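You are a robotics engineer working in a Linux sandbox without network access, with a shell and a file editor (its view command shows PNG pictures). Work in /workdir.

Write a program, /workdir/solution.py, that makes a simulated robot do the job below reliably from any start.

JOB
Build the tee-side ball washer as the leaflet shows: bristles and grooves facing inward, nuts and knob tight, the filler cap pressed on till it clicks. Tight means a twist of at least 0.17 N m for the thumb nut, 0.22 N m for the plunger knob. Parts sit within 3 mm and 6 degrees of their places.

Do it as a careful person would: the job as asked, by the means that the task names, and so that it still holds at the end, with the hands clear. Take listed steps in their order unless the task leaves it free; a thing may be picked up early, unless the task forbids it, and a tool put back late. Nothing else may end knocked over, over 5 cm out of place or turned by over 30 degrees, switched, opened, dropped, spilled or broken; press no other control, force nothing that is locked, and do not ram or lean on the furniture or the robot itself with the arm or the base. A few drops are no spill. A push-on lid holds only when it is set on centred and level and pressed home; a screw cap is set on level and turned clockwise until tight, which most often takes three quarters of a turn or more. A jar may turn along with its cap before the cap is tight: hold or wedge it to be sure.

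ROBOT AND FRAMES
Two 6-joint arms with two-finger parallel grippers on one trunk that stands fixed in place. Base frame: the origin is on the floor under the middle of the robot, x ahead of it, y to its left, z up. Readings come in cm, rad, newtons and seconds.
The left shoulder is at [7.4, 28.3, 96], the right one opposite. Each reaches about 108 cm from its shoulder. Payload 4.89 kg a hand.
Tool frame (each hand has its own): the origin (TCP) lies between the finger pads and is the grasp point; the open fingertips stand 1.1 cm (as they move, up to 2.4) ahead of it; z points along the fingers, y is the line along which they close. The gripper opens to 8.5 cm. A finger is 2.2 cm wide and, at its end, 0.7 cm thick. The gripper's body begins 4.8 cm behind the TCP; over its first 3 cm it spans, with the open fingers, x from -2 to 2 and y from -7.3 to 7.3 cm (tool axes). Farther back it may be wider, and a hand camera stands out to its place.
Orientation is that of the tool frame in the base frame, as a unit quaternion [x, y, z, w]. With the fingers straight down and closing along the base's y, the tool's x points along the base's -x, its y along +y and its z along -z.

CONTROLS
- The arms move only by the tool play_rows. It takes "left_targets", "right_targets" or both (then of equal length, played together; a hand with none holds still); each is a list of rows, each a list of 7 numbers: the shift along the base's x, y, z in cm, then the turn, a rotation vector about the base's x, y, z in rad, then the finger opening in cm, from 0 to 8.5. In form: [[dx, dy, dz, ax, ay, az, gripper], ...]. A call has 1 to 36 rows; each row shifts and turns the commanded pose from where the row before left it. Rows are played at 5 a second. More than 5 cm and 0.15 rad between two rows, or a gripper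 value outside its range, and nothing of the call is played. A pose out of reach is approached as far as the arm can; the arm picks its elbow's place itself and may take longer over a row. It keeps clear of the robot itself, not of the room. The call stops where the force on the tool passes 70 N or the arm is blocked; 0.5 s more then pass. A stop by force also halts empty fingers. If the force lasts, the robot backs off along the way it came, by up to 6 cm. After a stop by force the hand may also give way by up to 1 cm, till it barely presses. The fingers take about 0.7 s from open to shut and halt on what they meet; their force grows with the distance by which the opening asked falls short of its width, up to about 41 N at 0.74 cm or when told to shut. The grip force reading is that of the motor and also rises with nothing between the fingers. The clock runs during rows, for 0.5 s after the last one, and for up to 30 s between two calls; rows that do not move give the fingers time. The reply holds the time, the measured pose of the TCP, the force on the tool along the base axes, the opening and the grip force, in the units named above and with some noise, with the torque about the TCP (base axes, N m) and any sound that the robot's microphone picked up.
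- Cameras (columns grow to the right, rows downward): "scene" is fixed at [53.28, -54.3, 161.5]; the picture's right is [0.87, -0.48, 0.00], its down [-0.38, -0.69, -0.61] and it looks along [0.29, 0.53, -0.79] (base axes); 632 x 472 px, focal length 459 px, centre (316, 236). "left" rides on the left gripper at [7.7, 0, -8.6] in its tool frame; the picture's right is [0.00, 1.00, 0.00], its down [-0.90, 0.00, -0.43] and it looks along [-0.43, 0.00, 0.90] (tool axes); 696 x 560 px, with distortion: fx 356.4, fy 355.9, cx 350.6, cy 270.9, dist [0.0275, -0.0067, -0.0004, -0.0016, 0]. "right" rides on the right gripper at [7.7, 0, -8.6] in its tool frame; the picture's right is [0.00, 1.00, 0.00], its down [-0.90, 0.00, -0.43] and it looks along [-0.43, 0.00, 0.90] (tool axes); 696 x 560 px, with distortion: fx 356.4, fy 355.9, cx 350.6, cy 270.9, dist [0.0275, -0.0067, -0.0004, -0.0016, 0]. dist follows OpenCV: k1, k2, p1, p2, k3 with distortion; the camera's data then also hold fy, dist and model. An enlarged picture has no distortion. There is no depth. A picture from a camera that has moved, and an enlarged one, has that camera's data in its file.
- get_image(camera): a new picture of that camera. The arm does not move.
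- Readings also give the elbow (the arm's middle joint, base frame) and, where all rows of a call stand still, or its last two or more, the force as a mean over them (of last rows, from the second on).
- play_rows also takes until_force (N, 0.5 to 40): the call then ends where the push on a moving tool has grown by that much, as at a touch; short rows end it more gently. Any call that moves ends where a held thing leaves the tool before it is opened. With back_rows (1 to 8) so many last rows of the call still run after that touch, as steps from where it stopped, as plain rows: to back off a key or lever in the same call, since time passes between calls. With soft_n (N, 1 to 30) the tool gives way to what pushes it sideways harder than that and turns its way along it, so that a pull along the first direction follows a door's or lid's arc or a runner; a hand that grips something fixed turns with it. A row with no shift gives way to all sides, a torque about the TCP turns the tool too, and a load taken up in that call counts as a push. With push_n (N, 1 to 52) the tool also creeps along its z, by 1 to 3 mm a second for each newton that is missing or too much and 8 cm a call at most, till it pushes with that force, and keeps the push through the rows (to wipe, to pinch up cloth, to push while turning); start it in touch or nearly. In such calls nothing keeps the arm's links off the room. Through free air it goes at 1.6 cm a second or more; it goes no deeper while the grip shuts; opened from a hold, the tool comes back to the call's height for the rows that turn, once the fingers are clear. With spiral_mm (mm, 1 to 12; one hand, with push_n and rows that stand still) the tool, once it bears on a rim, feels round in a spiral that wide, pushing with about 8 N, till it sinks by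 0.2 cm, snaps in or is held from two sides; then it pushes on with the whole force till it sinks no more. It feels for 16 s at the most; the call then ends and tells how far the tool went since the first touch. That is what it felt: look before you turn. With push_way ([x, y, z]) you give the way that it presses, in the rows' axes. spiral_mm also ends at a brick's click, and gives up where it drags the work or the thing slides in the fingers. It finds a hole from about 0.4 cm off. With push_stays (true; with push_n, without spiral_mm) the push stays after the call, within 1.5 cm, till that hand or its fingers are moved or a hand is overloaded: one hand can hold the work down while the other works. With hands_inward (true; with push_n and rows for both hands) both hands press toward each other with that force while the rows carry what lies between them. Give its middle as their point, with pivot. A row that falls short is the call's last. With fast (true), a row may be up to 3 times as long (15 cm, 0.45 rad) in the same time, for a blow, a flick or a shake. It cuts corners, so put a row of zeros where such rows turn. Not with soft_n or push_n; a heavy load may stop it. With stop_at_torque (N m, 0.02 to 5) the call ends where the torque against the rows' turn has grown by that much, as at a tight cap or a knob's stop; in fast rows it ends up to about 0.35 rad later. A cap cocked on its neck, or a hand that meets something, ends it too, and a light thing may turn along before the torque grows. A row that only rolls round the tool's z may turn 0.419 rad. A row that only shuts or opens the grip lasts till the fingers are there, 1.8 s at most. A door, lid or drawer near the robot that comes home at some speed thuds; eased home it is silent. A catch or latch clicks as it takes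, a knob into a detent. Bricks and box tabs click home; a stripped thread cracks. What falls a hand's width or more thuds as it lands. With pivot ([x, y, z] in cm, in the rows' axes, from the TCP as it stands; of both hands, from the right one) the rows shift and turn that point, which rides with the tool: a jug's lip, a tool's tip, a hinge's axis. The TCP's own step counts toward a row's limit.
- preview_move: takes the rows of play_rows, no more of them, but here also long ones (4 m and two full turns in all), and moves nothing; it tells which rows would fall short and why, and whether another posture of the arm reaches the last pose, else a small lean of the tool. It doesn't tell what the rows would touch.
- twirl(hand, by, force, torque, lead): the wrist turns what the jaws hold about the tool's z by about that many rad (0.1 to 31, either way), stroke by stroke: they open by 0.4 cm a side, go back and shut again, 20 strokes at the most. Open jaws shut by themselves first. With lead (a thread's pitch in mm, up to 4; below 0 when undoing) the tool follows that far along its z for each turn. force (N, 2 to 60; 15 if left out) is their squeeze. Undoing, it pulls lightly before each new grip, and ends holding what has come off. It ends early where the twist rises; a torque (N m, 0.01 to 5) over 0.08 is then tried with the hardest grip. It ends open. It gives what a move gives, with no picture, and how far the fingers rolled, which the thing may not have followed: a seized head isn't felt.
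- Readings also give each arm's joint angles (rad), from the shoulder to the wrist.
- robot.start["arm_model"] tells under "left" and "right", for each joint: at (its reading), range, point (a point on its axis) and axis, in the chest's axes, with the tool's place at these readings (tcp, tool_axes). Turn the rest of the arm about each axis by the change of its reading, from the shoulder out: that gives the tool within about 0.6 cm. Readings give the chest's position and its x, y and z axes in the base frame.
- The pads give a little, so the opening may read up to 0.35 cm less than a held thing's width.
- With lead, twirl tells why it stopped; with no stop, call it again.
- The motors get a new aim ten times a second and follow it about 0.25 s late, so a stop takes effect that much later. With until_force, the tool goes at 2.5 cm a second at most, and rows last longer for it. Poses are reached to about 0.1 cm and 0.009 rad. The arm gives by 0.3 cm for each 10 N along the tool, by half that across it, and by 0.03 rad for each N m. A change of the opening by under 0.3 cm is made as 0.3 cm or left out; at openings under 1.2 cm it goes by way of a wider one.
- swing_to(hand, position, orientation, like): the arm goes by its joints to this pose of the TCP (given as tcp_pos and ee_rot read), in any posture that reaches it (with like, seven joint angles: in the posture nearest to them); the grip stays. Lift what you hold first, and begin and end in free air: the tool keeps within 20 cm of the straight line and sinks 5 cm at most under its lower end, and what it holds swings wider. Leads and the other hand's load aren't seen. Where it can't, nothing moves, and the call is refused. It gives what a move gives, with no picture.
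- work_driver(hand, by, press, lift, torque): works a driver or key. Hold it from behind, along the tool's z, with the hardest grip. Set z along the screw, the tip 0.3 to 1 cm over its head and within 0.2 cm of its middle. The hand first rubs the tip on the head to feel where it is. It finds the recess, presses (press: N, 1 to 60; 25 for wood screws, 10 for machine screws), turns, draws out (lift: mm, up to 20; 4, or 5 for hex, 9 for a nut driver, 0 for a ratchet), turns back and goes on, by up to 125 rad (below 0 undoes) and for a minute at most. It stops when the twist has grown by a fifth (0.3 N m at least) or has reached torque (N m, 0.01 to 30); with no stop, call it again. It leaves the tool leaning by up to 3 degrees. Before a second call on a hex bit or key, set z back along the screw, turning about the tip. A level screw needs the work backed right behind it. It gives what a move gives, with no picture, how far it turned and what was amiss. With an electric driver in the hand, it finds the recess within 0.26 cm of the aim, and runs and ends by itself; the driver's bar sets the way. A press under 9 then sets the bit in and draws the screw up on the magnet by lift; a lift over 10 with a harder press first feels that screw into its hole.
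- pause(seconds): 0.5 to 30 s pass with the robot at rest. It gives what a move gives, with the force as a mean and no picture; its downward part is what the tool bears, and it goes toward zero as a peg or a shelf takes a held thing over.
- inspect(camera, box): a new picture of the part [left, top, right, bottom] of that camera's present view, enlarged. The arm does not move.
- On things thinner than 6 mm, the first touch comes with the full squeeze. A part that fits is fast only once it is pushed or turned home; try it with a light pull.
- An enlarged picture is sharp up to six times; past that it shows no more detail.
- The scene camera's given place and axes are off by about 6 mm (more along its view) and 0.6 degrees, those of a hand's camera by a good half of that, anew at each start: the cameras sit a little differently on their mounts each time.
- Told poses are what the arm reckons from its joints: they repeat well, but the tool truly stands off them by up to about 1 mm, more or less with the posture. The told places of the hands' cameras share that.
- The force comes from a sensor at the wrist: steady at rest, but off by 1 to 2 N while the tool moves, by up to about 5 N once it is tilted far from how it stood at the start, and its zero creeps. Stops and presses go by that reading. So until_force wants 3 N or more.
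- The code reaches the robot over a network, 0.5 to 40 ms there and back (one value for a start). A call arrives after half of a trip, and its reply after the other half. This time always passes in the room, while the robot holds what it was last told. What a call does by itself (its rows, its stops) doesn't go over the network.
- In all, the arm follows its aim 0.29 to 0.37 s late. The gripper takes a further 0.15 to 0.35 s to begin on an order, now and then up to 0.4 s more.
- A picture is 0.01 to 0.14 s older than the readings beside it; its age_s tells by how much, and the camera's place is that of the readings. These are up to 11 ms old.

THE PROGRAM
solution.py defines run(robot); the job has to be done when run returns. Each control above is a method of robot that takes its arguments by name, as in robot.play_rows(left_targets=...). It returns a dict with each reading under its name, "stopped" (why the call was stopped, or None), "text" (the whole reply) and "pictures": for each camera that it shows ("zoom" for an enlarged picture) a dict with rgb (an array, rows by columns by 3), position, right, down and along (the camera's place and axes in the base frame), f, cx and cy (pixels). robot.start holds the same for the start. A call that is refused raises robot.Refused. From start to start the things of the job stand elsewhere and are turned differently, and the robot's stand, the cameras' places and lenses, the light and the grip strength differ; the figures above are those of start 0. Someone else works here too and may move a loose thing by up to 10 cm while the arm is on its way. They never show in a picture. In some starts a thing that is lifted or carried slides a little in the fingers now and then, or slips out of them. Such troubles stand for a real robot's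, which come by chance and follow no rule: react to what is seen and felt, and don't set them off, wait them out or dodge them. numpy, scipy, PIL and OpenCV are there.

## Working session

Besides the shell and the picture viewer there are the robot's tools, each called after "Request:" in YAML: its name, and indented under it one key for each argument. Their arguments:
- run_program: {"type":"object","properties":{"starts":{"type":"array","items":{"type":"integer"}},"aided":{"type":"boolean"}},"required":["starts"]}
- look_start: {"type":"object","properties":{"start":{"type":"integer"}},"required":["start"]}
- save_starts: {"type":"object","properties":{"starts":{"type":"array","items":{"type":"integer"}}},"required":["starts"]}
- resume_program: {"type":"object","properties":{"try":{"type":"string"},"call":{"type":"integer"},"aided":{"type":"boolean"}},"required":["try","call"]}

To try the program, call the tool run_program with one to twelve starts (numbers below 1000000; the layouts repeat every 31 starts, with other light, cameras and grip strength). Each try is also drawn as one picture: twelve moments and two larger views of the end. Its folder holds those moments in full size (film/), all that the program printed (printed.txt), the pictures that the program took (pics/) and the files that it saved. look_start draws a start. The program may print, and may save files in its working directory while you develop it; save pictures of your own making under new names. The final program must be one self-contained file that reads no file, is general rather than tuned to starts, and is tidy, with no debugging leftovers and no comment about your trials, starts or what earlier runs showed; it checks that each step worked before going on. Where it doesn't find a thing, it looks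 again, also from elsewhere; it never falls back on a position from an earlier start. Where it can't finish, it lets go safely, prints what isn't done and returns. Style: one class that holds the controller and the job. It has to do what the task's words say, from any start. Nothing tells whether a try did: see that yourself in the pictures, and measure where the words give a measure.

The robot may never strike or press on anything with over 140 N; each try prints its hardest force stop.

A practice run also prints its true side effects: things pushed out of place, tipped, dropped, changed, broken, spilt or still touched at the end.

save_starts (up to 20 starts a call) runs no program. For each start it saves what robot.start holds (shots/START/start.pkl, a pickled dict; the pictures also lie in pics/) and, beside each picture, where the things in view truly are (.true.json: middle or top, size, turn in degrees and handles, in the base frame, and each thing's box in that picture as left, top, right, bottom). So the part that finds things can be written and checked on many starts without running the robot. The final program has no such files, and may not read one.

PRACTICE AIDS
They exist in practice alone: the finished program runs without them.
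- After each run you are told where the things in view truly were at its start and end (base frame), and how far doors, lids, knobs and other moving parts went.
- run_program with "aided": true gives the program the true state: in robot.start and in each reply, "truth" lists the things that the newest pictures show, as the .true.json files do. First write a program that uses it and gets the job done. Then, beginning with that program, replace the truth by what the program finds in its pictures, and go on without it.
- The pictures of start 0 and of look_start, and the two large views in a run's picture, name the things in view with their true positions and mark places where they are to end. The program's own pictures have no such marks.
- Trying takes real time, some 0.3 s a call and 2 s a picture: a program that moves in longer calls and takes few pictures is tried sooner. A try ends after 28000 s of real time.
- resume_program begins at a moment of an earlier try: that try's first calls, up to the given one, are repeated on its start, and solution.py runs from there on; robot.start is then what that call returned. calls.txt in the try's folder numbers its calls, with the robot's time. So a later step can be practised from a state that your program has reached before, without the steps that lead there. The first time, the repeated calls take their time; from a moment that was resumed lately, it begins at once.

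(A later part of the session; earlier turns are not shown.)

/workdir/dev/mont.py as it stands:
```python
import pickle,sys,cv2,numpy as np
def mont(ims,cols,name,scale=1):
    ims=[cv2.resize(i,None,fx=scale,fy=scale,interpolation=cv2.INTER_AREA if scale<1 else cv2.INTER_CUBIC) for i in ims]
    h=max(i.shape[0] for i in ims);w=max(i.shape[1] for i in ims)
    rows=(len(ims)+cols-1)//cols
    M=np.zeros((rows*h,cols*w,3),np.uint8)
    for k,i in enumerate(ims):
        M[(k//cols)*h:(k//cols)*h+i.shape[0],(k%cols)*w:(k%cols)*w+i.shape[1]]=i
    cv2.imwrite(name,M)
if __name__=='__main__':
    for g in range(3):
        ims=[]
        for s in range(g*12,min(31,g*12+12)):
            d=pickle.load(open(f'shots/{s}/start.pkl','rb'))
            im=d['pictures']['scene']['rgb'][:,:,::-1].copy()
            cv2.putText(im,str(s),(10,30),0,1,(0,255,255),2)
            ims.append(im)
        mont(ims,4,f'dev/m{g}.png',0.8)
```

View /workdir/dev/m0.png

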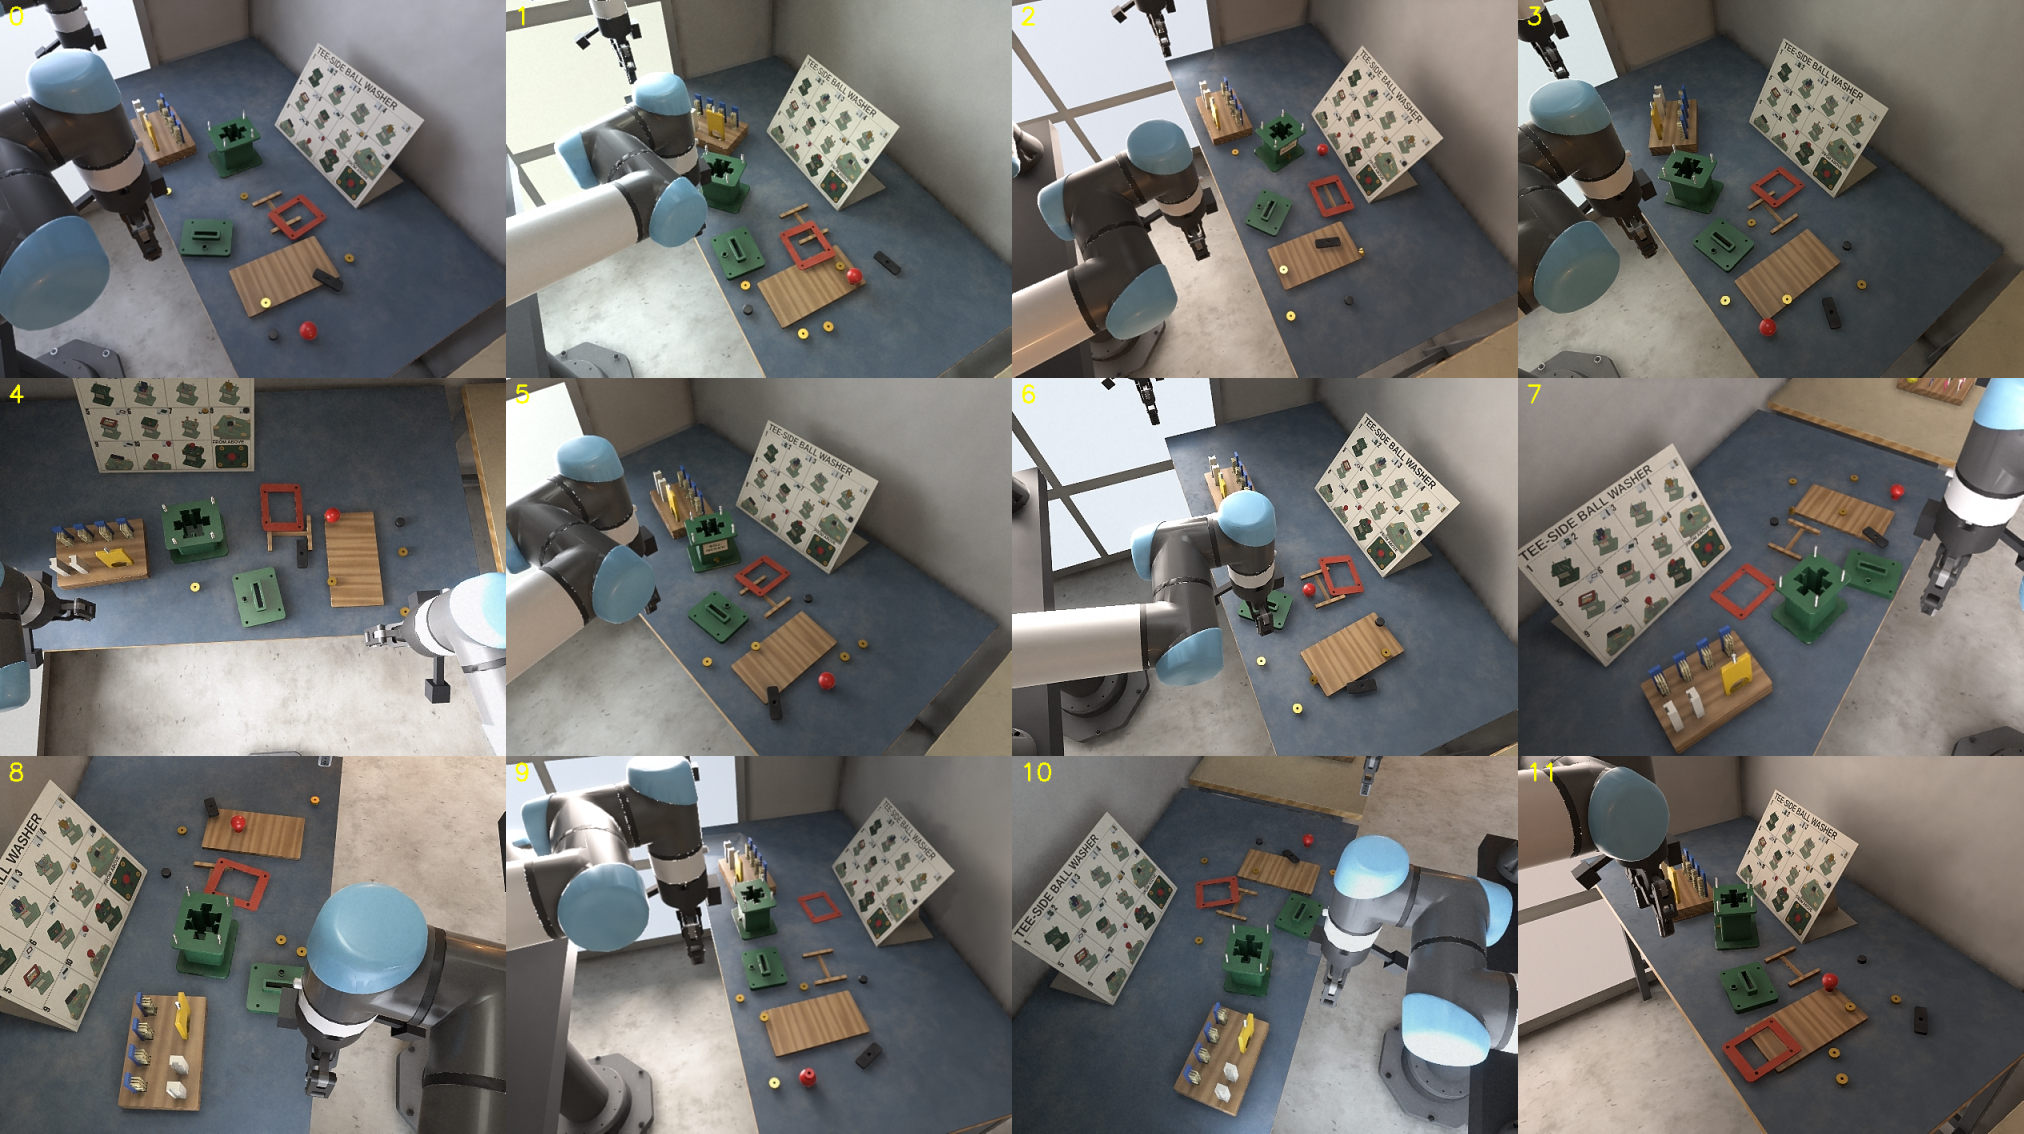

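View /workdir/dev/m1.png

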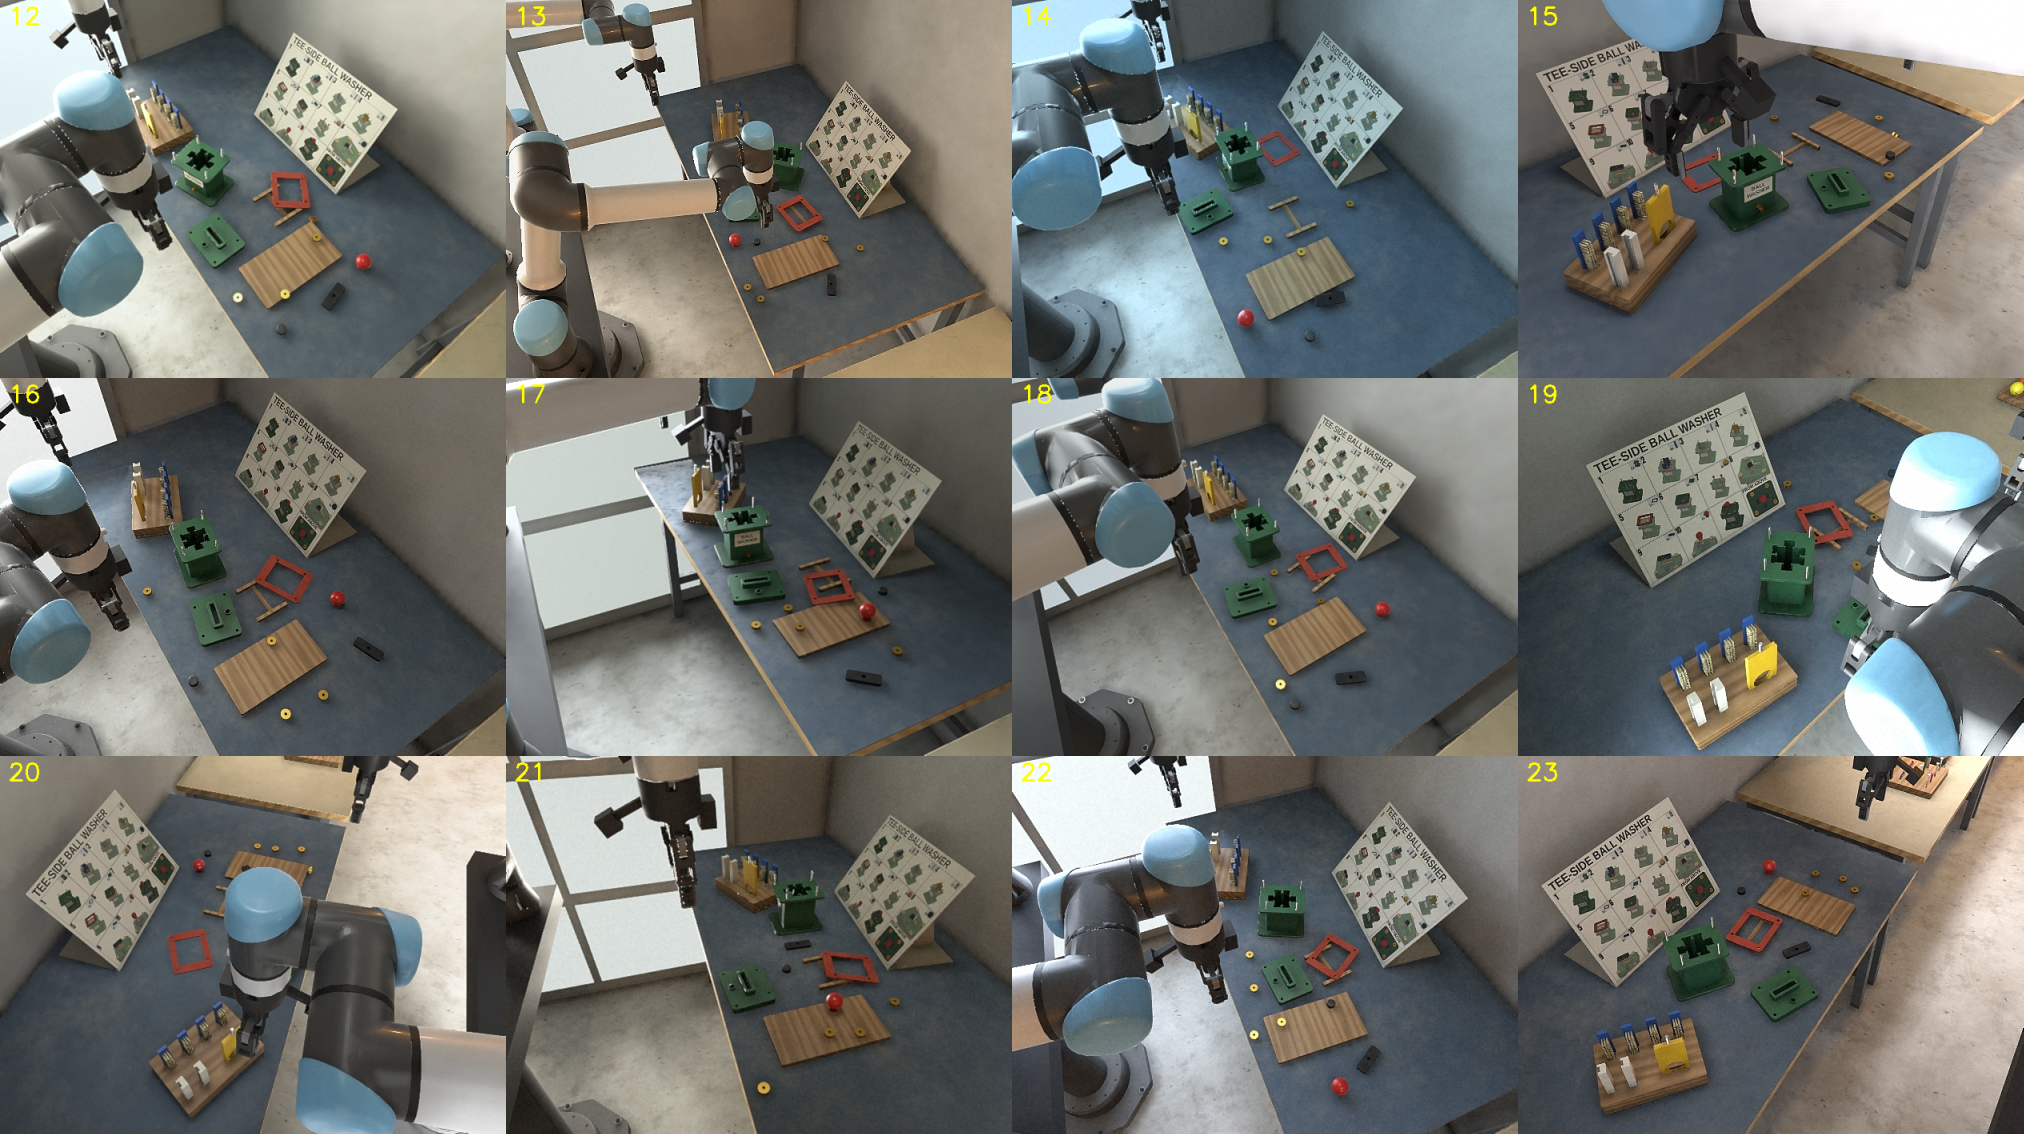

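View /workdir/dev/m2.png

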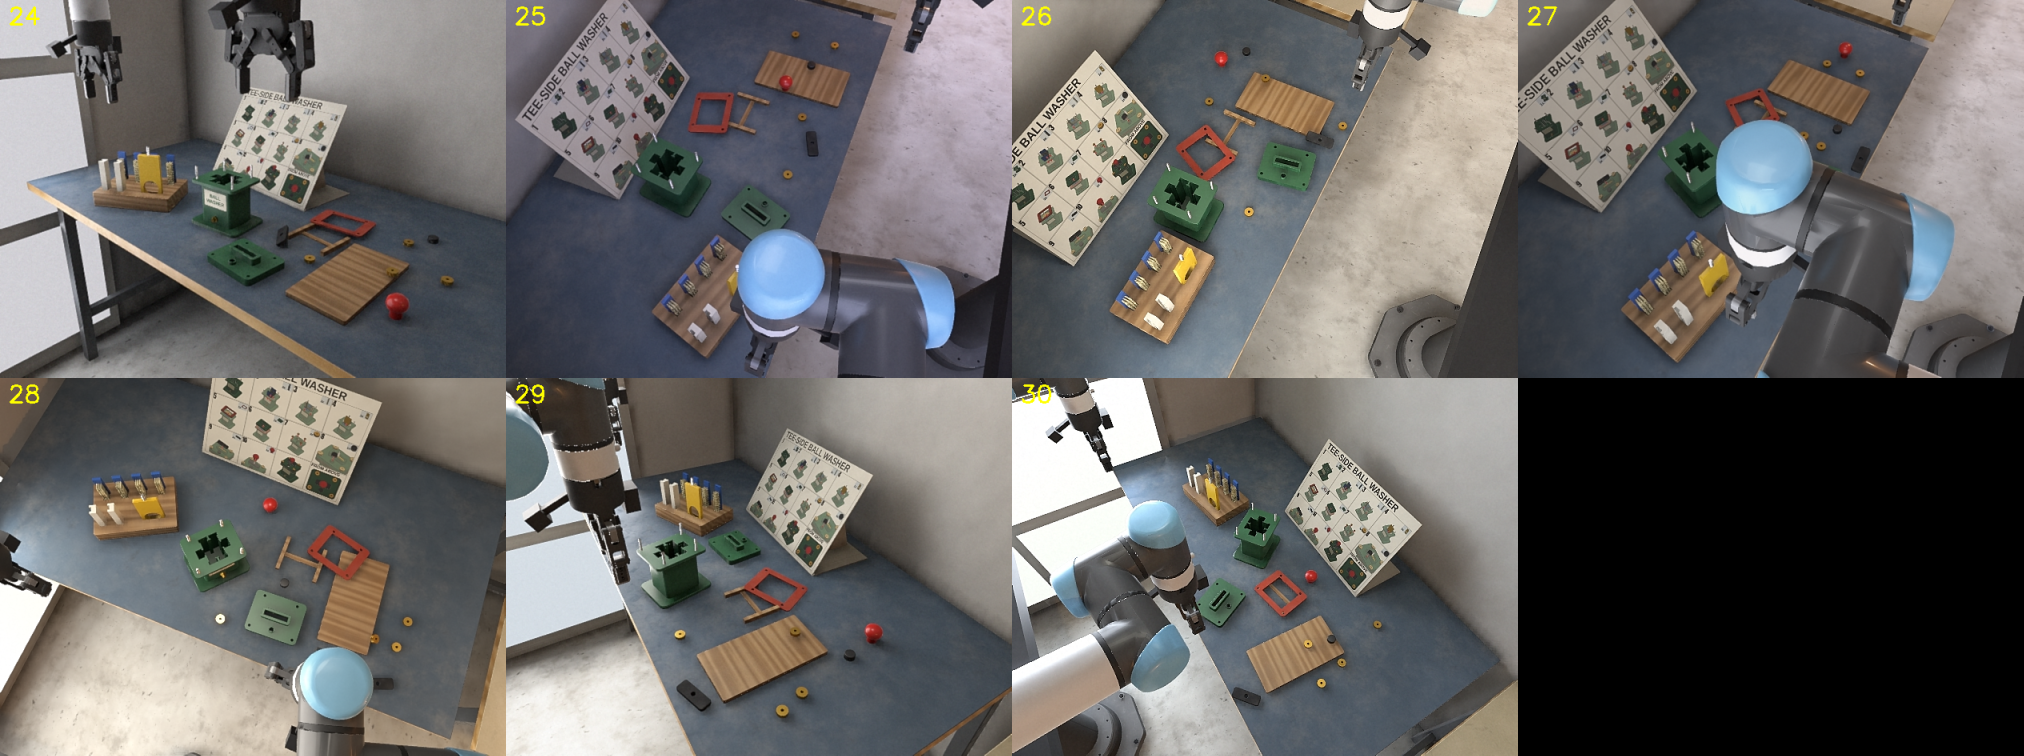

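```bash
cd /workdir; cat > dev/truth.py <<'E'
import json
def truth(s):
    seen={}
    for c in ['scene','left','right']:
        for t in json.load(open(f'/workdir/shots/{s}/pics/000_{c}.true.json'))['things']:
            seen.setdefault((t['name'],tuple(t['centre'])),t)
    return list(seen.values())
E
python3 - <<'E'
import sys; sys.path.insert(0,'/workdir/dev')
from truth import truth
ks=set()
for s in range(31):
    T=truth(s)
    for t in T: ks|=set(t.keys())
    def f(n): return ' '.join(f"({t['centre'][0]:.0f},{t['centre'][1]:.0f},{t['centre'][2]:.1f} y{t['yaw']:.0f}"+(f" T{t['tilt']}" if t['tilt']>1 else '')+')' for t in T if t['name']==n)
    print(s,'tub',f('washer tub'),'pad',f('ball paddle'),'gas',f('lid gasket'),'cov',f('washer cover'),'bum',f('splash bumper'),'knob',f('plunger knob'),'\n     nuts',f('thumb nut'), [t['name'] for t in T if t['name'] not in ('washer tub','ball paddle','lid gasket','washer cover','splash bumper','plunger knob','thumb nut','brush strip','guide rail')])
print(ks)
E
```

```text
0 tub (87,20,81.5 y177) pad (66,35,82.8 y-91) gas (92,-9,74.9 y9 T6) cov (66,-3,75.6 y-31) bum (88,-29,75.4 y-62) knob (76,-37,76.0 y-62) 
     nuts (82,5,74.5 y-100) (96,-27,74.5 y-97) (63,18,74.5 y-54) (71,-26,75.5 y-78) []
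1 tub (71,12,81.5 y133) pad (79,33,82.8 y-56) gas (84,-16,75.3 y-96 T8) cov (66,-9,75.6 y-94) bum (100,-31,74.4 y101) knob (89,-31,77.0 y87) 
     nuts (70,-36,74.5 y9) (64,-19,74.5 y0) (76,-38,74.5 y58) (88,-26,75.5 y177) []
2 tub (88,14,81.5 y15) pad (71,31,82.8 y-91) gas (96,-10,75.4 y-95) cov (75,-7,75.6 y-139) bum (87,-24,75.4 y164) knob (102,7,76.0 y12) 
     nuts (73,19,74.5 y52) (68,-38,74.5 y29) (71,-26,75.5 y141) (95,-30,75.1 y-127 T63) []
3 tub (74,6,81.5 y124) pad (77,30,82.8 y-122) gas (94,-8,74.9 y6 T6) cov (70,-14,75.6 y-78) bum (80,-46,74.4 y-116) knob (66,-40,76.0 y59) 
     nuts (80,-14,74.5 y-6) (91,-46,74.5 y-116) (74,-37,75.5 y-156) (62,-28,74.5 y106) []
4 tub (85,20,81.5 y97) pad (78,38,82.8 y-85) gas (92,-3,74.9 y0 T6) cov (69,4,75.6 y-170) bum (80,-7,74.4 y178) knob (89,-16,77.0 y-54) 
     nuts (72,-14,75.5 y5) (79,-34,74.5 y4) (72,20,74.5 y-83) (63,-32,74.5 y-118) []
5 tub (87,8,81.5 y-23) pad (86,27,82.8 y-103) gas (92,-8,74.9 y5 T6) cov (73,-11,75.6 y97) bum (68,-39,75.2 y57 T12) knob (81,-44,76.0 y35) 
     nuts (63,-20,74.5 y17) (74,-25,75.5 y120) (96,-43,74.5 y-153) (90,-42,74.5 y-58) []
6 tub (77,-2,81.5 y-11) pad (75,16,82.8 y-92) gas (100,-23,74.9 y-99 T7) cov (74,-24,75.6 y-41) bum (89,-54,75.0 y-11 T13) knob (88,-25,76.0 y57) 
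     nuts (99,-49,75.5 y-94) (67,-39,74.5 y-138) (78,-48,75.0 y110 T58) (72,-53,74.5 y-163) []
7 tub (74,13,81.5 y78) pad (77,38,82.8 y-114) gas (90,16,74.2 y-100) cov (66,-4,75.6 y-172) bum (69,-15,75.4 y-21) knob (71,-34,76.0 y-61) 
     nuts (84,-35,74.5 y-98) (93,-13,75.0 y-30 T60) (99,-24,74.5 y101) (80,-19,75.5 y-39) []
8 tub (85,-8,81.5 y89) pad (85,12,82.8 y-83) gas (81,-25,74.9 y-11 T6) cov (67,0,75.6 y2) bum (91,-48,75.4 y113 T15) knob (83,-42,77.0 y64) 
     nuts (68,-12,74.5 y111) (63,-10,74.5 y127) (64,-55,74.5 y-52) (97,-40,74.5 y156) []
9 tub (72,19,81.5 y-87) pad (71,36,82.8 y-84) gas (96,21,74.2 y96) cov (70,-1,75.6 y-92) bum (88,-33,74.4 y-153) knob (72,-35,76.0 y-150 T180) 
     nuts (79,-10,74.5 y155) (64,-34,74.5 y132) (66,-17,75.5 y127) (61,-9,74.5 y131) []
10 tub (76,16,81.5 y-80) pad (69,37,82.8 y-92) gas (95,-6,74.9 y25 T6) cov (68,-6,75.6 y-98) bum (77,-29,75.3 y-42 T15) knob (74,-37,76.0 y-112) 
     nuts (86,-18,75.5 y8) (62,-26,74.5 y-179) (93,12,74.5 y174) (104,-18,74.5 y3) []
11 tub (83,11,81.5 y-117) pad (74,31,82.8 y-97) gas (67,-26,75.2 y-178) cov (74,-10,75.6 y-102) bum (101,-40,74.4 y-139) knob (90,-21,77.0 y96) 
     nuts (101,-33,74.5 y-169) (76,-41,74.5 y-137) (79,-36,74.5 y-61) (90,-29,75.5 y-83) []
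12 tub (74,5,81.5 y-71) pad (70,29,82.8 y-91) gas (94,-13,75.2 y-124 T7) cov (67,-14,75.6 y-86) bum (82,-44,74.4 y14) knob (94,-42,76.0 y-31) 
     nuts (89,-30,75.5 y-123) (93,-25,74.8 y129 T30) (72,-37,75.5 y175) (62,-31,74.5 y110) []
13 tub (91,6,81.5 y142) pad (76,31,82.8 y-105) gas (88,-14,75.4 y-79) cov (72,-3,75.6 y69) bum (86,-44,74.4 y64) knob (63,-18,76.0 y38) 
     nuts (91,-28,75.5 y38) (61,-35,74.5 y-101) (63,-40,74.5 y110) (101,-35,74.5 y-41) []
14 tub (81,-2,81.5 y-92) pad (73,15,82.8 y-74) gas (96,2,74.2 y98) cov (66,-12,75.6 y6) bum (84,-50,74.9 y165 T13) knob (63,-46,76.0 y-105) 
     nuts (78,-28,74.5 y41) (84,-36,75.5 y-54) (105,-28,74.5 y115) (67,-24,74.5 y118) []
15 tub (79,18,81.5 y-100) pad (81,39,82.8 y-69) gas (96,17,74.2 y-98) cov (68,0,75.6 y152) bum (98,-32,74.4 y-171) knob  
     nuts (102,-12,74.5 y147) (72,-29,74.8 y150 T32) (63,-13,74.5 y125) (81,-33,74.5 y-5) ['filler cap']
16 tub (79,5,81.5 y80) pad (72,28,82.8 y-112) gas (96,-13,74.9 y-62 T6) cov (74,-13,75.6 y76) bum (102,-42,74.4 y-71) knob (104,-27,76.0 y-180) 
     nuts (75,-43,74.5 y50) (82,-27,75.5 y-127) (85,-44,74.5 y118) (62,4,74.5 y135) []
17 tub (72,10,81.5 y-9) pad (68,36,82.8 y-129) gas (85,-15,75.2 y71 T7) cov (68,-7,75.6 y-14) bum (76,-44,74.4 y-39) knob (87,-29,77.0 y1) 
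     nuts (72,-18,74.5 y-146) (71,-26,75.5 y20) (62,-20,74.5 y-9) (87,-41,74.5 y18) []
18 tub (81,5,81.5 y86) pad (77,30,82.8 y-91) gas (96,-12,75.0 y175 T6) cov (70,-12,75.6 y168) bum (79,-46,74.4 y156) knob (99,-36,76.0 y-60) 
     nuts (80,-8,74.5 y-43) (71,-23,74.5 y26) (86,-24,74.8 y150 T29) (63,-39,74.5 y-143) []
19 tub (83,8,81.5 y-50) pad (69,29,82.8 y-99) gas (91,-13,75.4 y154) cov (65,2,75.6 y98) bum (75,-16,74.4 y22) knob (73,-31,77.0 y-173) 
     nuts (67,-15,74.5 y-95) (84,-24,74.5 y-72) (76,-8,74.5 y-93) (109,-17,74.5 y94) []
20 tub (68,5,81.5 y-111) pad (68,30,82.8 y-120) gas (91,5,74.2 y123) cov (70,-14,75.6 y-72) bum (84,-28,75.4 y137) knob (100,-26,76.0 y-20) 
     nuts (79,-43,74.5 y-41) (66,-36,75.1 y-85 T90) (71,-45,74.5 y-40) (86,-42,74.5 y-160) []
21 tub (88,19,81.5 y175) pad (78,35,82.8 y-67) gas (93,-5,75.3 y162 T8) cov (65,-4,75.6 y-86) bum (84,8,74.4 y176) knob (83,-17,77.0 y-117) 
     nuts (98,-19,74.5 y-104) (79,-24,75.5 y14) (85,-26,75.5 y174) (62,-32,74.5 y13) []
22 tub (87,1,81.5 y155) pad (71,25,82.8 y-114) gas (96,-18,75.4 y31) cov (80,-20,75.6 y-88) bum (90,-49,74.4 y-153) knob (79,-52,76.0 y-2) 
     nuts (65,-32,74.5 y174) (73,-8,74.5 y-49) (73,-32,75.5 y18) (70,-19,74.5 y61) []
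23 tub (90,5,81.5 y54) pad (77,30,82.8 y-130) gas (86,-14,75.4 y-86) cov (69,-1,75.6 y-114) bum (73,-15,74.4 y-122) knob (96,-38,76.0 y102) 
     nuts (75,-46,74.5 y171) (70,-43,74.5 y111) (83,-44,74.5 y-73) (81,-34,75.5 y121) []
24 tub (81,5,81.5 y-85) pad (74,28,82.8 y-60) gas (99,-17,74.8 y-82 T5) cov (70,-12,75.6 y-95) bum (83,-11,75.2 y36 T37) knob (75,-43,76.0 y-110) 
     nuts (100,-34,74.5 y62) (85,-37,75.5 y-14) (91,-46,74.5 y78) (79,-21,74.5 y164) []
25 tub (95,13,81.5 y-6) pad (70,31,82.8 y-105) gas (96,-11,74.9 y-76 T7) cov (73,13,75.6 y-18) bum (67,-12,74.4 y114) knob (80,-26,77.0 y-49) 
     nuts (73,-19,74.5 y16) (70,-0,74.5 y-6) (72,-48,74.5 y45) (85,-47,74.5 y-158) []
26 tub (86,11,81.5 y3) pad (77,25,82.8 y-90) gas (90,-6,74.9 y-25 T7) cov (69,-12,75.6 y-169) bum (65,-23,75.2 y-171 T16) knob (101,-34,76.0 y64) 
     nuts (72,4,74.5 y-141) (61,-30,74.5 y123) (87,-34,75.5 y5) (98,-21,74.5 y-94) []
27 tub (91,9,81.5 y-19) pad (73,29,82.8 y-100) gas (91,-16,75.3 y-39 T8) cov (69,-4,75.6 y6) bum (60,-16,74.4 y94) knob (79,-48,76.0 y-141) 
     nuts (76,-16,74.5 y151) (70,-15,74.5 y-42) (72,-43,74.5 y-59) (81,-42,74.5 y-72) []
28 tub (78,16,81.5 y-42) pad (83,36,82.8 y-62) gas (93,-13,75.2 y-107 T7) cov (70,-4,75.6 y-88) bum (64,-33,74.4 y111) knob (98,9,76.0 y81) 
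     nuts (82,-36,74.5 y-136) (74,-35,74.5 y56) (65,10,74.5 y-162) (74,-29,74.8 y170 T32) []
29 tub (71,-0,81.5 y-169) pad (88,26,82.8 y-69) gas (93,-15,74.9 y117 T6) cov (93,8,75.6 y94) bum (62,-34,74.4 y108) knob (102,-40,76.0 y88) 
     nuts (75,-45,74.5 y-178) (88,-30,75.5 y-54) (66,-18,74.5 y-54) (80,-44,74.5 y-101) []
30 tub (89,7,81.5 y-145) pad (84,29,82.8 y-81) gas (86,-13,75.4 y-79) cov (68,-6,75.6 y26) bum (61,-35,74.4 y130) knob (97,-13,76.0 y-17) 
     nuts (105,-37,74.5 y-128) (80,-42,74.5 y145) (84,-31,75.5 y125) (89,-40,74.5 y-161 T180) []
{'name', 'size', 'box', 'centre', 'tilt', 'foot_top_z', 'yaw'}
```

```bash
cd /workdir; cat > dev/base0.py <<'E'
import numpy as np, cv2, time, pickle, os
from scipy.spatial.transform import Rotation as Rot
def down(yaw=0.0, pitch=0.0):
    # tool pointing down; yaw (deg) about z; pitch (deg) tilts tool z towards +x (before yaw)
    R0=np.array([[-1,0,0],[0,1,0],[0,0,-1.]])
    return Rot.from_euler('z',yaw,degrees=True).as_matrix()@Rot.from_euler('y',-pitch,degrees=True).as_matrix()@R0
class B:
    def __init__(s,robot):
        s.r=robot; s.last=robot.start; s.grip={'left':robot.start['left_opening'],'right':robot.start['right_opening']}
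    def pose(s,h):
        return np.array(s.last[h+'_tcp_pos']),Rot.from_quat(s.last[h+'_ee_rot']).as_matrix()
    def move(s,h,p,R=None,g=None,step=4.0,astep=0.14,**kw):
        p0,R0=s.pose(h)
        if R is None: R=R0
        if g is not None: s.grip[h]=g
        d=np.array(p,float)-p0; rv=Rot.from_matrix(R@R0.T).as_rotvec()
        n=max(1,int(np.ceil(max(np.linalg.norm(d)/step,np.linalg.norm(rv)/astep))))
        rows=[[*(d/n),*(rv/n),s.grip[h]] for _ in range(n)]
        rows=[[float(x) for x in r] for r in rows]
        for i in range(0,n,36):
            s.last=s.r.play_rows(**{h+'_targets':rows[i:i+36]},**kw)
            if s.last['stopped']: print('STOP',s.last['stopped']); break
        return s.last
    def cam_to(s,h,target,dist,R):
        # put camera at dist from target along its axis
        al=R@np.array([-0.43,0,0.903]); cp=np.array(target)-al*dist
        return s.move(h,cp-R@np.array([7.7,0,-8.6]),R)
E
cat dev/base0.py > solution.py; cat >> solution.py <<'E'
def run(robot):
    b=B(robot)
    print(os.getcwd(), os.listdir('.'), os.path.exists('/workdir/dev'))
    t=time.time(); r=robot.inspect(camera='scene',box=[335,45,540,265]); print(time.time()-t, r['text'], {k:v for k,v in r['pictures']['zoom'].items() if k!='rgb'}, r['pictures']['zoom']['rgb'].shape)
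    print(r.keys())
    r=b.move('left',[70,15,108],down(0,20)); print(r['text'], r['pictures'].keys())
    r=b.move('left',[88,12,105],down(0,35)); print(r['text'])
    t=time.time();r=robot.get_image(camera='left'); print(time.time()-t,r['text'])
E
```

```text
(no output)
```

Request:
run_program:
  starts: [0]
  aided: true

```text
start 0: the program ran to its end; ended at 4 s after 4 calls; force stops 0; side effects: none; picture: runs/003_start0/film.png
truly, at the start (base frame, cm): washer tub middle [86.9, 20.0, 81.5], turned 177.0 degrees; brush strip middle [73.8, 47.2, 80.4], turned -91.0 degrees; brush strip middle [73.7, 42.2, 80.4], turned -91.0 degrees; brush strip middle [73.6, 37.2, 80.4], turned -91.0 degrees; brush strip middle [73.6, 32.2, 80.4], turned -91.0 degrees; guide rail middle [66.1, 48.3, 80.4], turned -91.0 degrees; guide rail middle [66.1, 43.8, 80.4], turned -91.0 degrees; ball paddle middle [65.9, 34.8, 82.8], turned -91.0 degrees; lid gasket middle [91.7, -8.9, 74.9], turned 9.0 degrees; washer cover middle [66.5, -2.6, 75.6], turned -31.0 degrees; splash bumper middle [87.6, -28.9, 75.4], turned -62.0 degrees; thumb nut middle [82.0, 4.8, 74.5], turned -100.0 degrees; thumb nut middle [96.2, -26.6, 74.5], turned -97.0 degrees; thumb nut middle [62.9, 17.8, 74.5], turned -54.0 degrees; thumb nut middle [71.1, -26.5, 75.5], turned -78.0 degrees; plunger knob middle [76.1, -37.0, 76.0], turned -62.0 degrees
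truly, at the end (base frame, cm): washer tub middle [86.9, 20.0, 81.5], turned 177.0 degrees; brush strip middle [73.8, 47.2, 80.4], turned -91.0 degrees; brush strip middle [73.7, 42.2, 80.4], turned -91.0 degrees; brush strip middle [73.6, 37.2, 80.4], turned -91.0 degrees; brush strip middle [73.6, 32.2, 80.4], turned -91.0 degrees; guide rail middle [66.1, 48.3, 80.4], turned -91.0 degrees; guide rail middle [66.1, 43.8, 80.4], turned -91.0 degrees; ball paddle middle [65.9, 34.8, 82.8], turned -91.0 degrees; lid gasket middle [91.7, -8.9, 74.9], turned 9.0 degrees; washer cover middle [66.5, -2.6, 75.6], turned -31.0 degrees; splash bumper middle [87.6, -28.9, 75.4], turned -62.0 degrees; thumb nut middle [82.0, 4.8, 74.5], turned -100.0 degrees; thumb nut middle [96.2, -26.6, 74.5], turned -97.0 degrees; thumb nut middle [62.9, 17.8, 74.5], turned -54.0 degrees; thumb nut middle [71.1, -26.5, 75.5], turned -78.0 degrees; plunger knob middle [76.1, -37.0, 76.0], turned -62.0 degrees
/workdir/runs/003_start0 ['.link', 'solution.py', 'printed.txt', 'pics'] True
0.48635172843933105 2.15 times; it has an f, cx and cy of its own {'position': array([ 53.28, -54.3 , 161.5 ]), 'right': array([ 0.8746, -0.4848,  0.    ]), 'down': array([-0.3849, -0.6944, -0.6079]), 'along': array([ 0.2947,  0.5317, -0.794 ]), 'f': 984.2, 'cx': 55.3, 'cy': 409.8, 'age_s': 0.072} (472, 632, 3)
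dict_keys(['stopped', 'text', '2.15 times; it has an f, cx and cy of its own', 'truth', 'pictures'])
clock: 1.9
left_tcp_pos: [70.04, 15.03, 108.01]
left_ee_rot: [-0.003, 0.985, 0.001, 0.172]
left_force: [-0.8, 1.1, 0.2]
left_ft_torque: [-0.18, -0.07, -0.04]
left_opening: 8.5
left_grip_force: 0.1
left_joint angles: [0.234, 0.311, 0.0, 1.491, 2.136, 1.653, 0.223]
left_elbow: [18.5, 38.31, 136.5]
right_tcp_pos: [52.82, -18.68, 111.92]
right_ee_rot: [0.001, 1.0, 0.001, 0.0]
right_force: [-0.1, 0.2, 0.1]
right_ft_torque: [-0.05, -0.01, 0.0]
right_opening: 8.5
right_grip_force: 0.0
right_joint angles: [0.202, 0.033, 0.0, 1.599, 1.632, 1.569, 0.204]
right_elbow: [7.21, -41.01, 138.5]
left joints allow a turn about the tool's z of: [3.142, -2.793]
chest position: [0.01, -0.0, 96.02]
chest axes: [[1.0, -0.0001, 0.0], [0.0001, 1.0, 0.0], [0.0, 0.0, 1.0]] dict_keys([])
clock: 3.6
left_tcp_pos: [87.89, 11.97, 105.01]
left_ee_rot: [0.002, 0.954, -0.001, 0.301]
left_force: [-0.9, 1.0, -0.9]
left_ft_torque: [-0.17, -0.14, -0.08]
left_opening: 8.5
left_grip_force: 0.1
left_joint angles: [0.234, 0.684, 0.0, 1.138, 2.421, 1.7, 0.188]
left_elbow: [32.0, 35.11, 128.92]
right_tcp_pos: [52.82, -18.67, 111.92]
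right_ee_rot: [0.001, 1.0, 0.001, 0.0]
right_force: [-0.5, -0.3, -0.2]
right_ft_torque: [0.0, -0.05, -0.01]
right_opening: 8.5
right_grip_force: 0.0
right_joint angles: [0.202, 0.033, 0.0, 1.599, 1.632, 1.569, 0.204]
right_elbow: [7.21, -41.01, 138.5]
left joints allow a turn about the tool's z of: [3.142, -2.793]
chest position: [0.01, -0.01, 96.02]
chest axes: [[1.0, -0.0001, 0.0001], [0.0001, 1.0, 0.0001], [-0.0001, -0.0001, 1.0]]
0.7438757419586182 taken
```

```bash
cd /workdir; ls -R runs/003_start0; cat runs/003_start0/calls.txt
```

```text
runs/003_start0:
calls.txt
film
film.png
pics
printed.txt
solution.py

runs/003_start0/film:
00_0s.png
01_0s.png
02_0s.png
03_0s.png
04_0s.png
05_0s.png
06_4s.png
07_4s.png
08_4s.png
09_4s.png
10_4s.png
11_4s.png

runs/003_start0/pics:
000_left.json
000_left.png
000_right.json
000_right.png
000_scene.json
000_scene.png
001_zoom.json
001_zoom.png
004_left.json
004_left.png
1 0.1 s inspect
2 1.9 s play_rows
3 3.6 s play_rows
4 3.6 s get_image
```

View /workdir/runs/003_start0/pics/004_left.png

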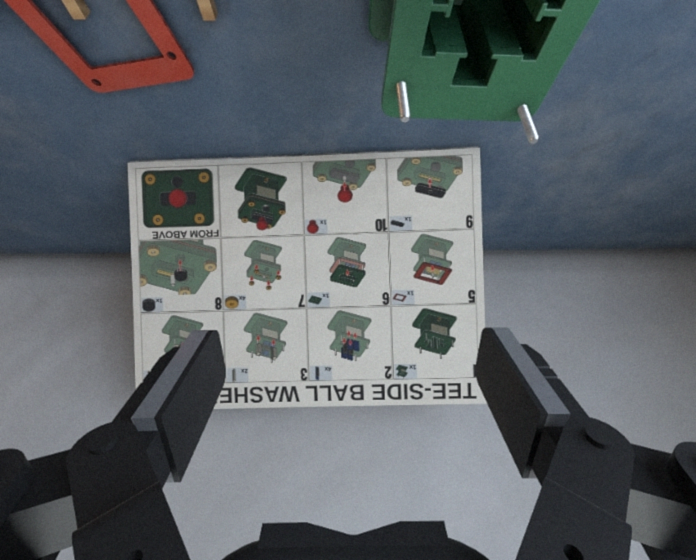

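View /workdir/runs/003_start0/pics/001_zoom.png

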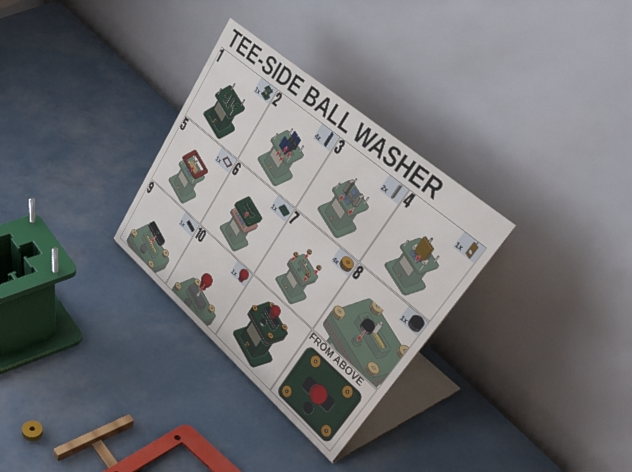

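View /workdir/runs/003_start0/film.png

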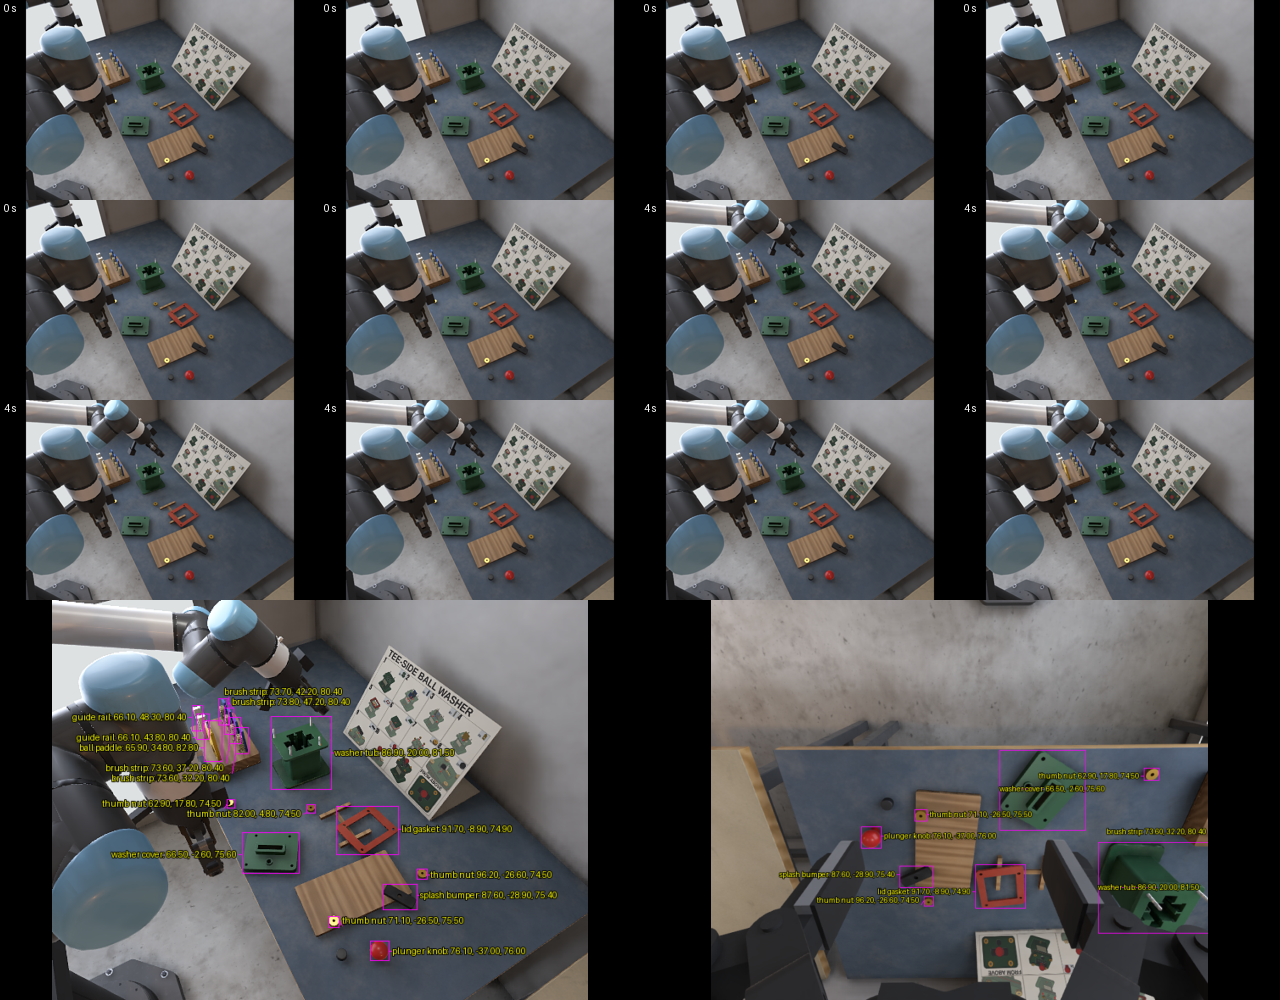

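```bash
cd /workdir; cat dev/base0.py > solution.py; cat >> solution.py <<'E'
def run(robot):
    b=B(robot)
    r=b.move('left',[70,15,108],down(0,20))
    r=b.move('left',[88,12,105],down(0,35))
    xs=[392,305,218,131]; 
    for (y0,y1) in [(305,395),(232,312),(155,238)]:
        for x in xs:
            robot.inspect(camera='left',box=[x-5,y0-3,x+95,y1+3])
    b.move('left',[88,6,105],down(0,42))
    robot.get_image(camera='left')
    robot.inspect(camera='left',box=[150,200,320,330])
    # tub from above
    R=down(0,-25.5)
    b.move('left',[80,20,112],down(0,0))
    b.cam_to('left',[86.9,20,87],25,R)
    robot.get_image(camera='left')
    robot.inspect(camera='left',box=[220,160,480,380])
    b.cam_to('left',[70,40,84],27,R)
    robot.get_image(camera='left')
    robot.inspect(camera='left',box=[180,130,520,400])
    b.move('left',[60,40,110],down(0,0))
    for t in [[66.5,-2.6,76],[91.7,-8.9,75],[87.6,-28.9,75.4],[72,-35,75]]:
        b.cam_to('right',t,24,R)
        robot.get_image(camera='right')
        robot.inspect(camera='right',box=[220,160,480,380])
E
```

```text
(no output)
```

Request:
run_program:
  starts: [0]
  aided: true

```text
start 0: the program ran to its end; ended at 21 s after 37 calls; force stops 0; side effects: none; picture: runs/004_start0/film.png
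truly, at the start (base frame, cm): washer tub middle [86.9, 20.0, 81.5], turned 177.0 degrees; brush strip middle [73.8, 47.2, 80.4], turned -91.0 degrees; brush strip middle [73.7, 42.2, 80.4], turned -91.0 degrees; brush strip middle [73.6, 37.2, 80.4], turned -91.0 degrees; brush strip middle [73.6, 32.2, 80.4], turned -91.0 degrees; guide rail middle [66.1, 48.3, 80.4], turned -91.0 degrees; guide rail middle [66.1, 43.8, 80.4], turned -91.0 degrees; ball paddle middle [65.9, 34.8, 82.8], turned -91.0 degrees; lid gasket middle [91.7, -8.9, 74.9], turned 9.0 degrees; washer cover middle [66.5, -2.6, 75.6], turned -31.0 degrees; splash bumper middle [87.6, -28.9, 75.4], turned -62.0 degrees; thumb nut middle [82.0, 4.8, 74.5], turned -100.0 degrees; thumb nut middle [96.2, -26.6, 74.5], turned -97.0 degrees; thumb nut middle [62.9, 17.8, 74.5], turned -54.0 degrees; thumb nut middle [71.1, -26.5, 75.5], turned -78.0 degrees; plunger knob middle [76.1, -37.0, 76.0], turned -62.0 degrees
truly, at the end (base frame, cm): washer tub middle [86.9, 20.0, 81.5], turned 177.0 degrees; brush strip middle [73.8, 47.2, 80.4], turned -91.0 degrees; brush strip middle [73.7, 42.2, 80.4], turned -91.0 degrees; brush strip middle [73.6, 37.2, 80.4], turned -91.0 degrees; brush strip middle [73.6, 32.2, 80.4], turned -91.0 degrees; guide rail middle [66.1, 48.3, 80.4], turned -91.0 degrees; guide rail middle [66.1, 43.8, 80.4], turned -91.0 degrees; ball paddle middle [65.9, 34.8, 82.8], turned -91.0 degrees; lid gasket middle [91.7, -8.9, 74.9], turned 9.0 degrees; washer cover middle [66.5, -2.6, 75.6], turned -31.0 degrees; splash bumper middle [87.6, -28.9, 75.4], turned -62.0 degrees; thumb nut middle [82.0, 4.8, 74.5], turned -100.0 degrees; thumb nut middle [62.9, 17.8,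 74.5], turned -54.0 degrees; thumb nut middle [71.1, -26.5, 75.5], turned -78.0 degrees; plunger knob middle [76.1, -37.0, 76.0], turned -62.0 degrees; filler cap middle [69.0, -33.3, 74.6], turned 10.0 degrees
```

```bash
cd /workdir; ls runs/004_start0/pics | grep png | tr '\n' ' '; python3 - <<'E'
import sys; sys.path.insert(0,'dev')
from mont import *
import glob
fs=sorted(glob.glob('runs/004_start0/pics/*_zoom.png'))
ims=[cv2.imread(f)[::-1,::-1] for f in fs[:12]]
mont(ims[:6],3,'dev/l0.png'); mont(ims[6:],3,'dev/l1.png')
fs=sorted(glob.glob('runs/004_start0/pics/*.png'))[15:]
print(fs)
ims=[cv2.imread(f) for f in fs]
mont(ims[:6],3,'dev/l2.png'); mont(ims[7::2],2,'dev/l3.png')
E
```

```text
000_left.png 000_right.png 000_scene.png 003_zoom.png 004_zoom.png 005_zoom.png 006_zoom.png 007_zoom.png 008_zoom.png 009_zoom.png 010_zoom.png 011_zoom.png 012_zoom.png 013_zoom.png 014_zoom.png 016_left.png 017_zoom.png 021_left.png 022_zoom.png 024_left.png 025_zoom.png 029_right.png 030_zoom.png 032_right.png 033_zoom.png 035_right.png 036_zoom.png 039_right.png 040_zoom.png ['runs/004_start0/pics/016_left.png', 'runs/004_start0/pics/017_zoom.png', 'runs/004_start0/pics/021_left.png', 'runs/004_start0/pics/022_zoom.png', 'runs/004_start0/pics/024_left.png', 'runs/004_start0/pics/025_zoom.png', 'runs/004_start0/pics/029_right.png', 'runs/004_start0/pics/030_zoom.png', 'runs/004_start0/pics/032_right.png', 'runs/004_start0/pics/033_zoom.png', 'runs/004_start0/pics/035_right.png', 'runs/004_start0/pics/036_zoom.png', 'runs/004_start0/pics/039_right.png', 'runs/004_start0/pics/040_zoom.png']
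```

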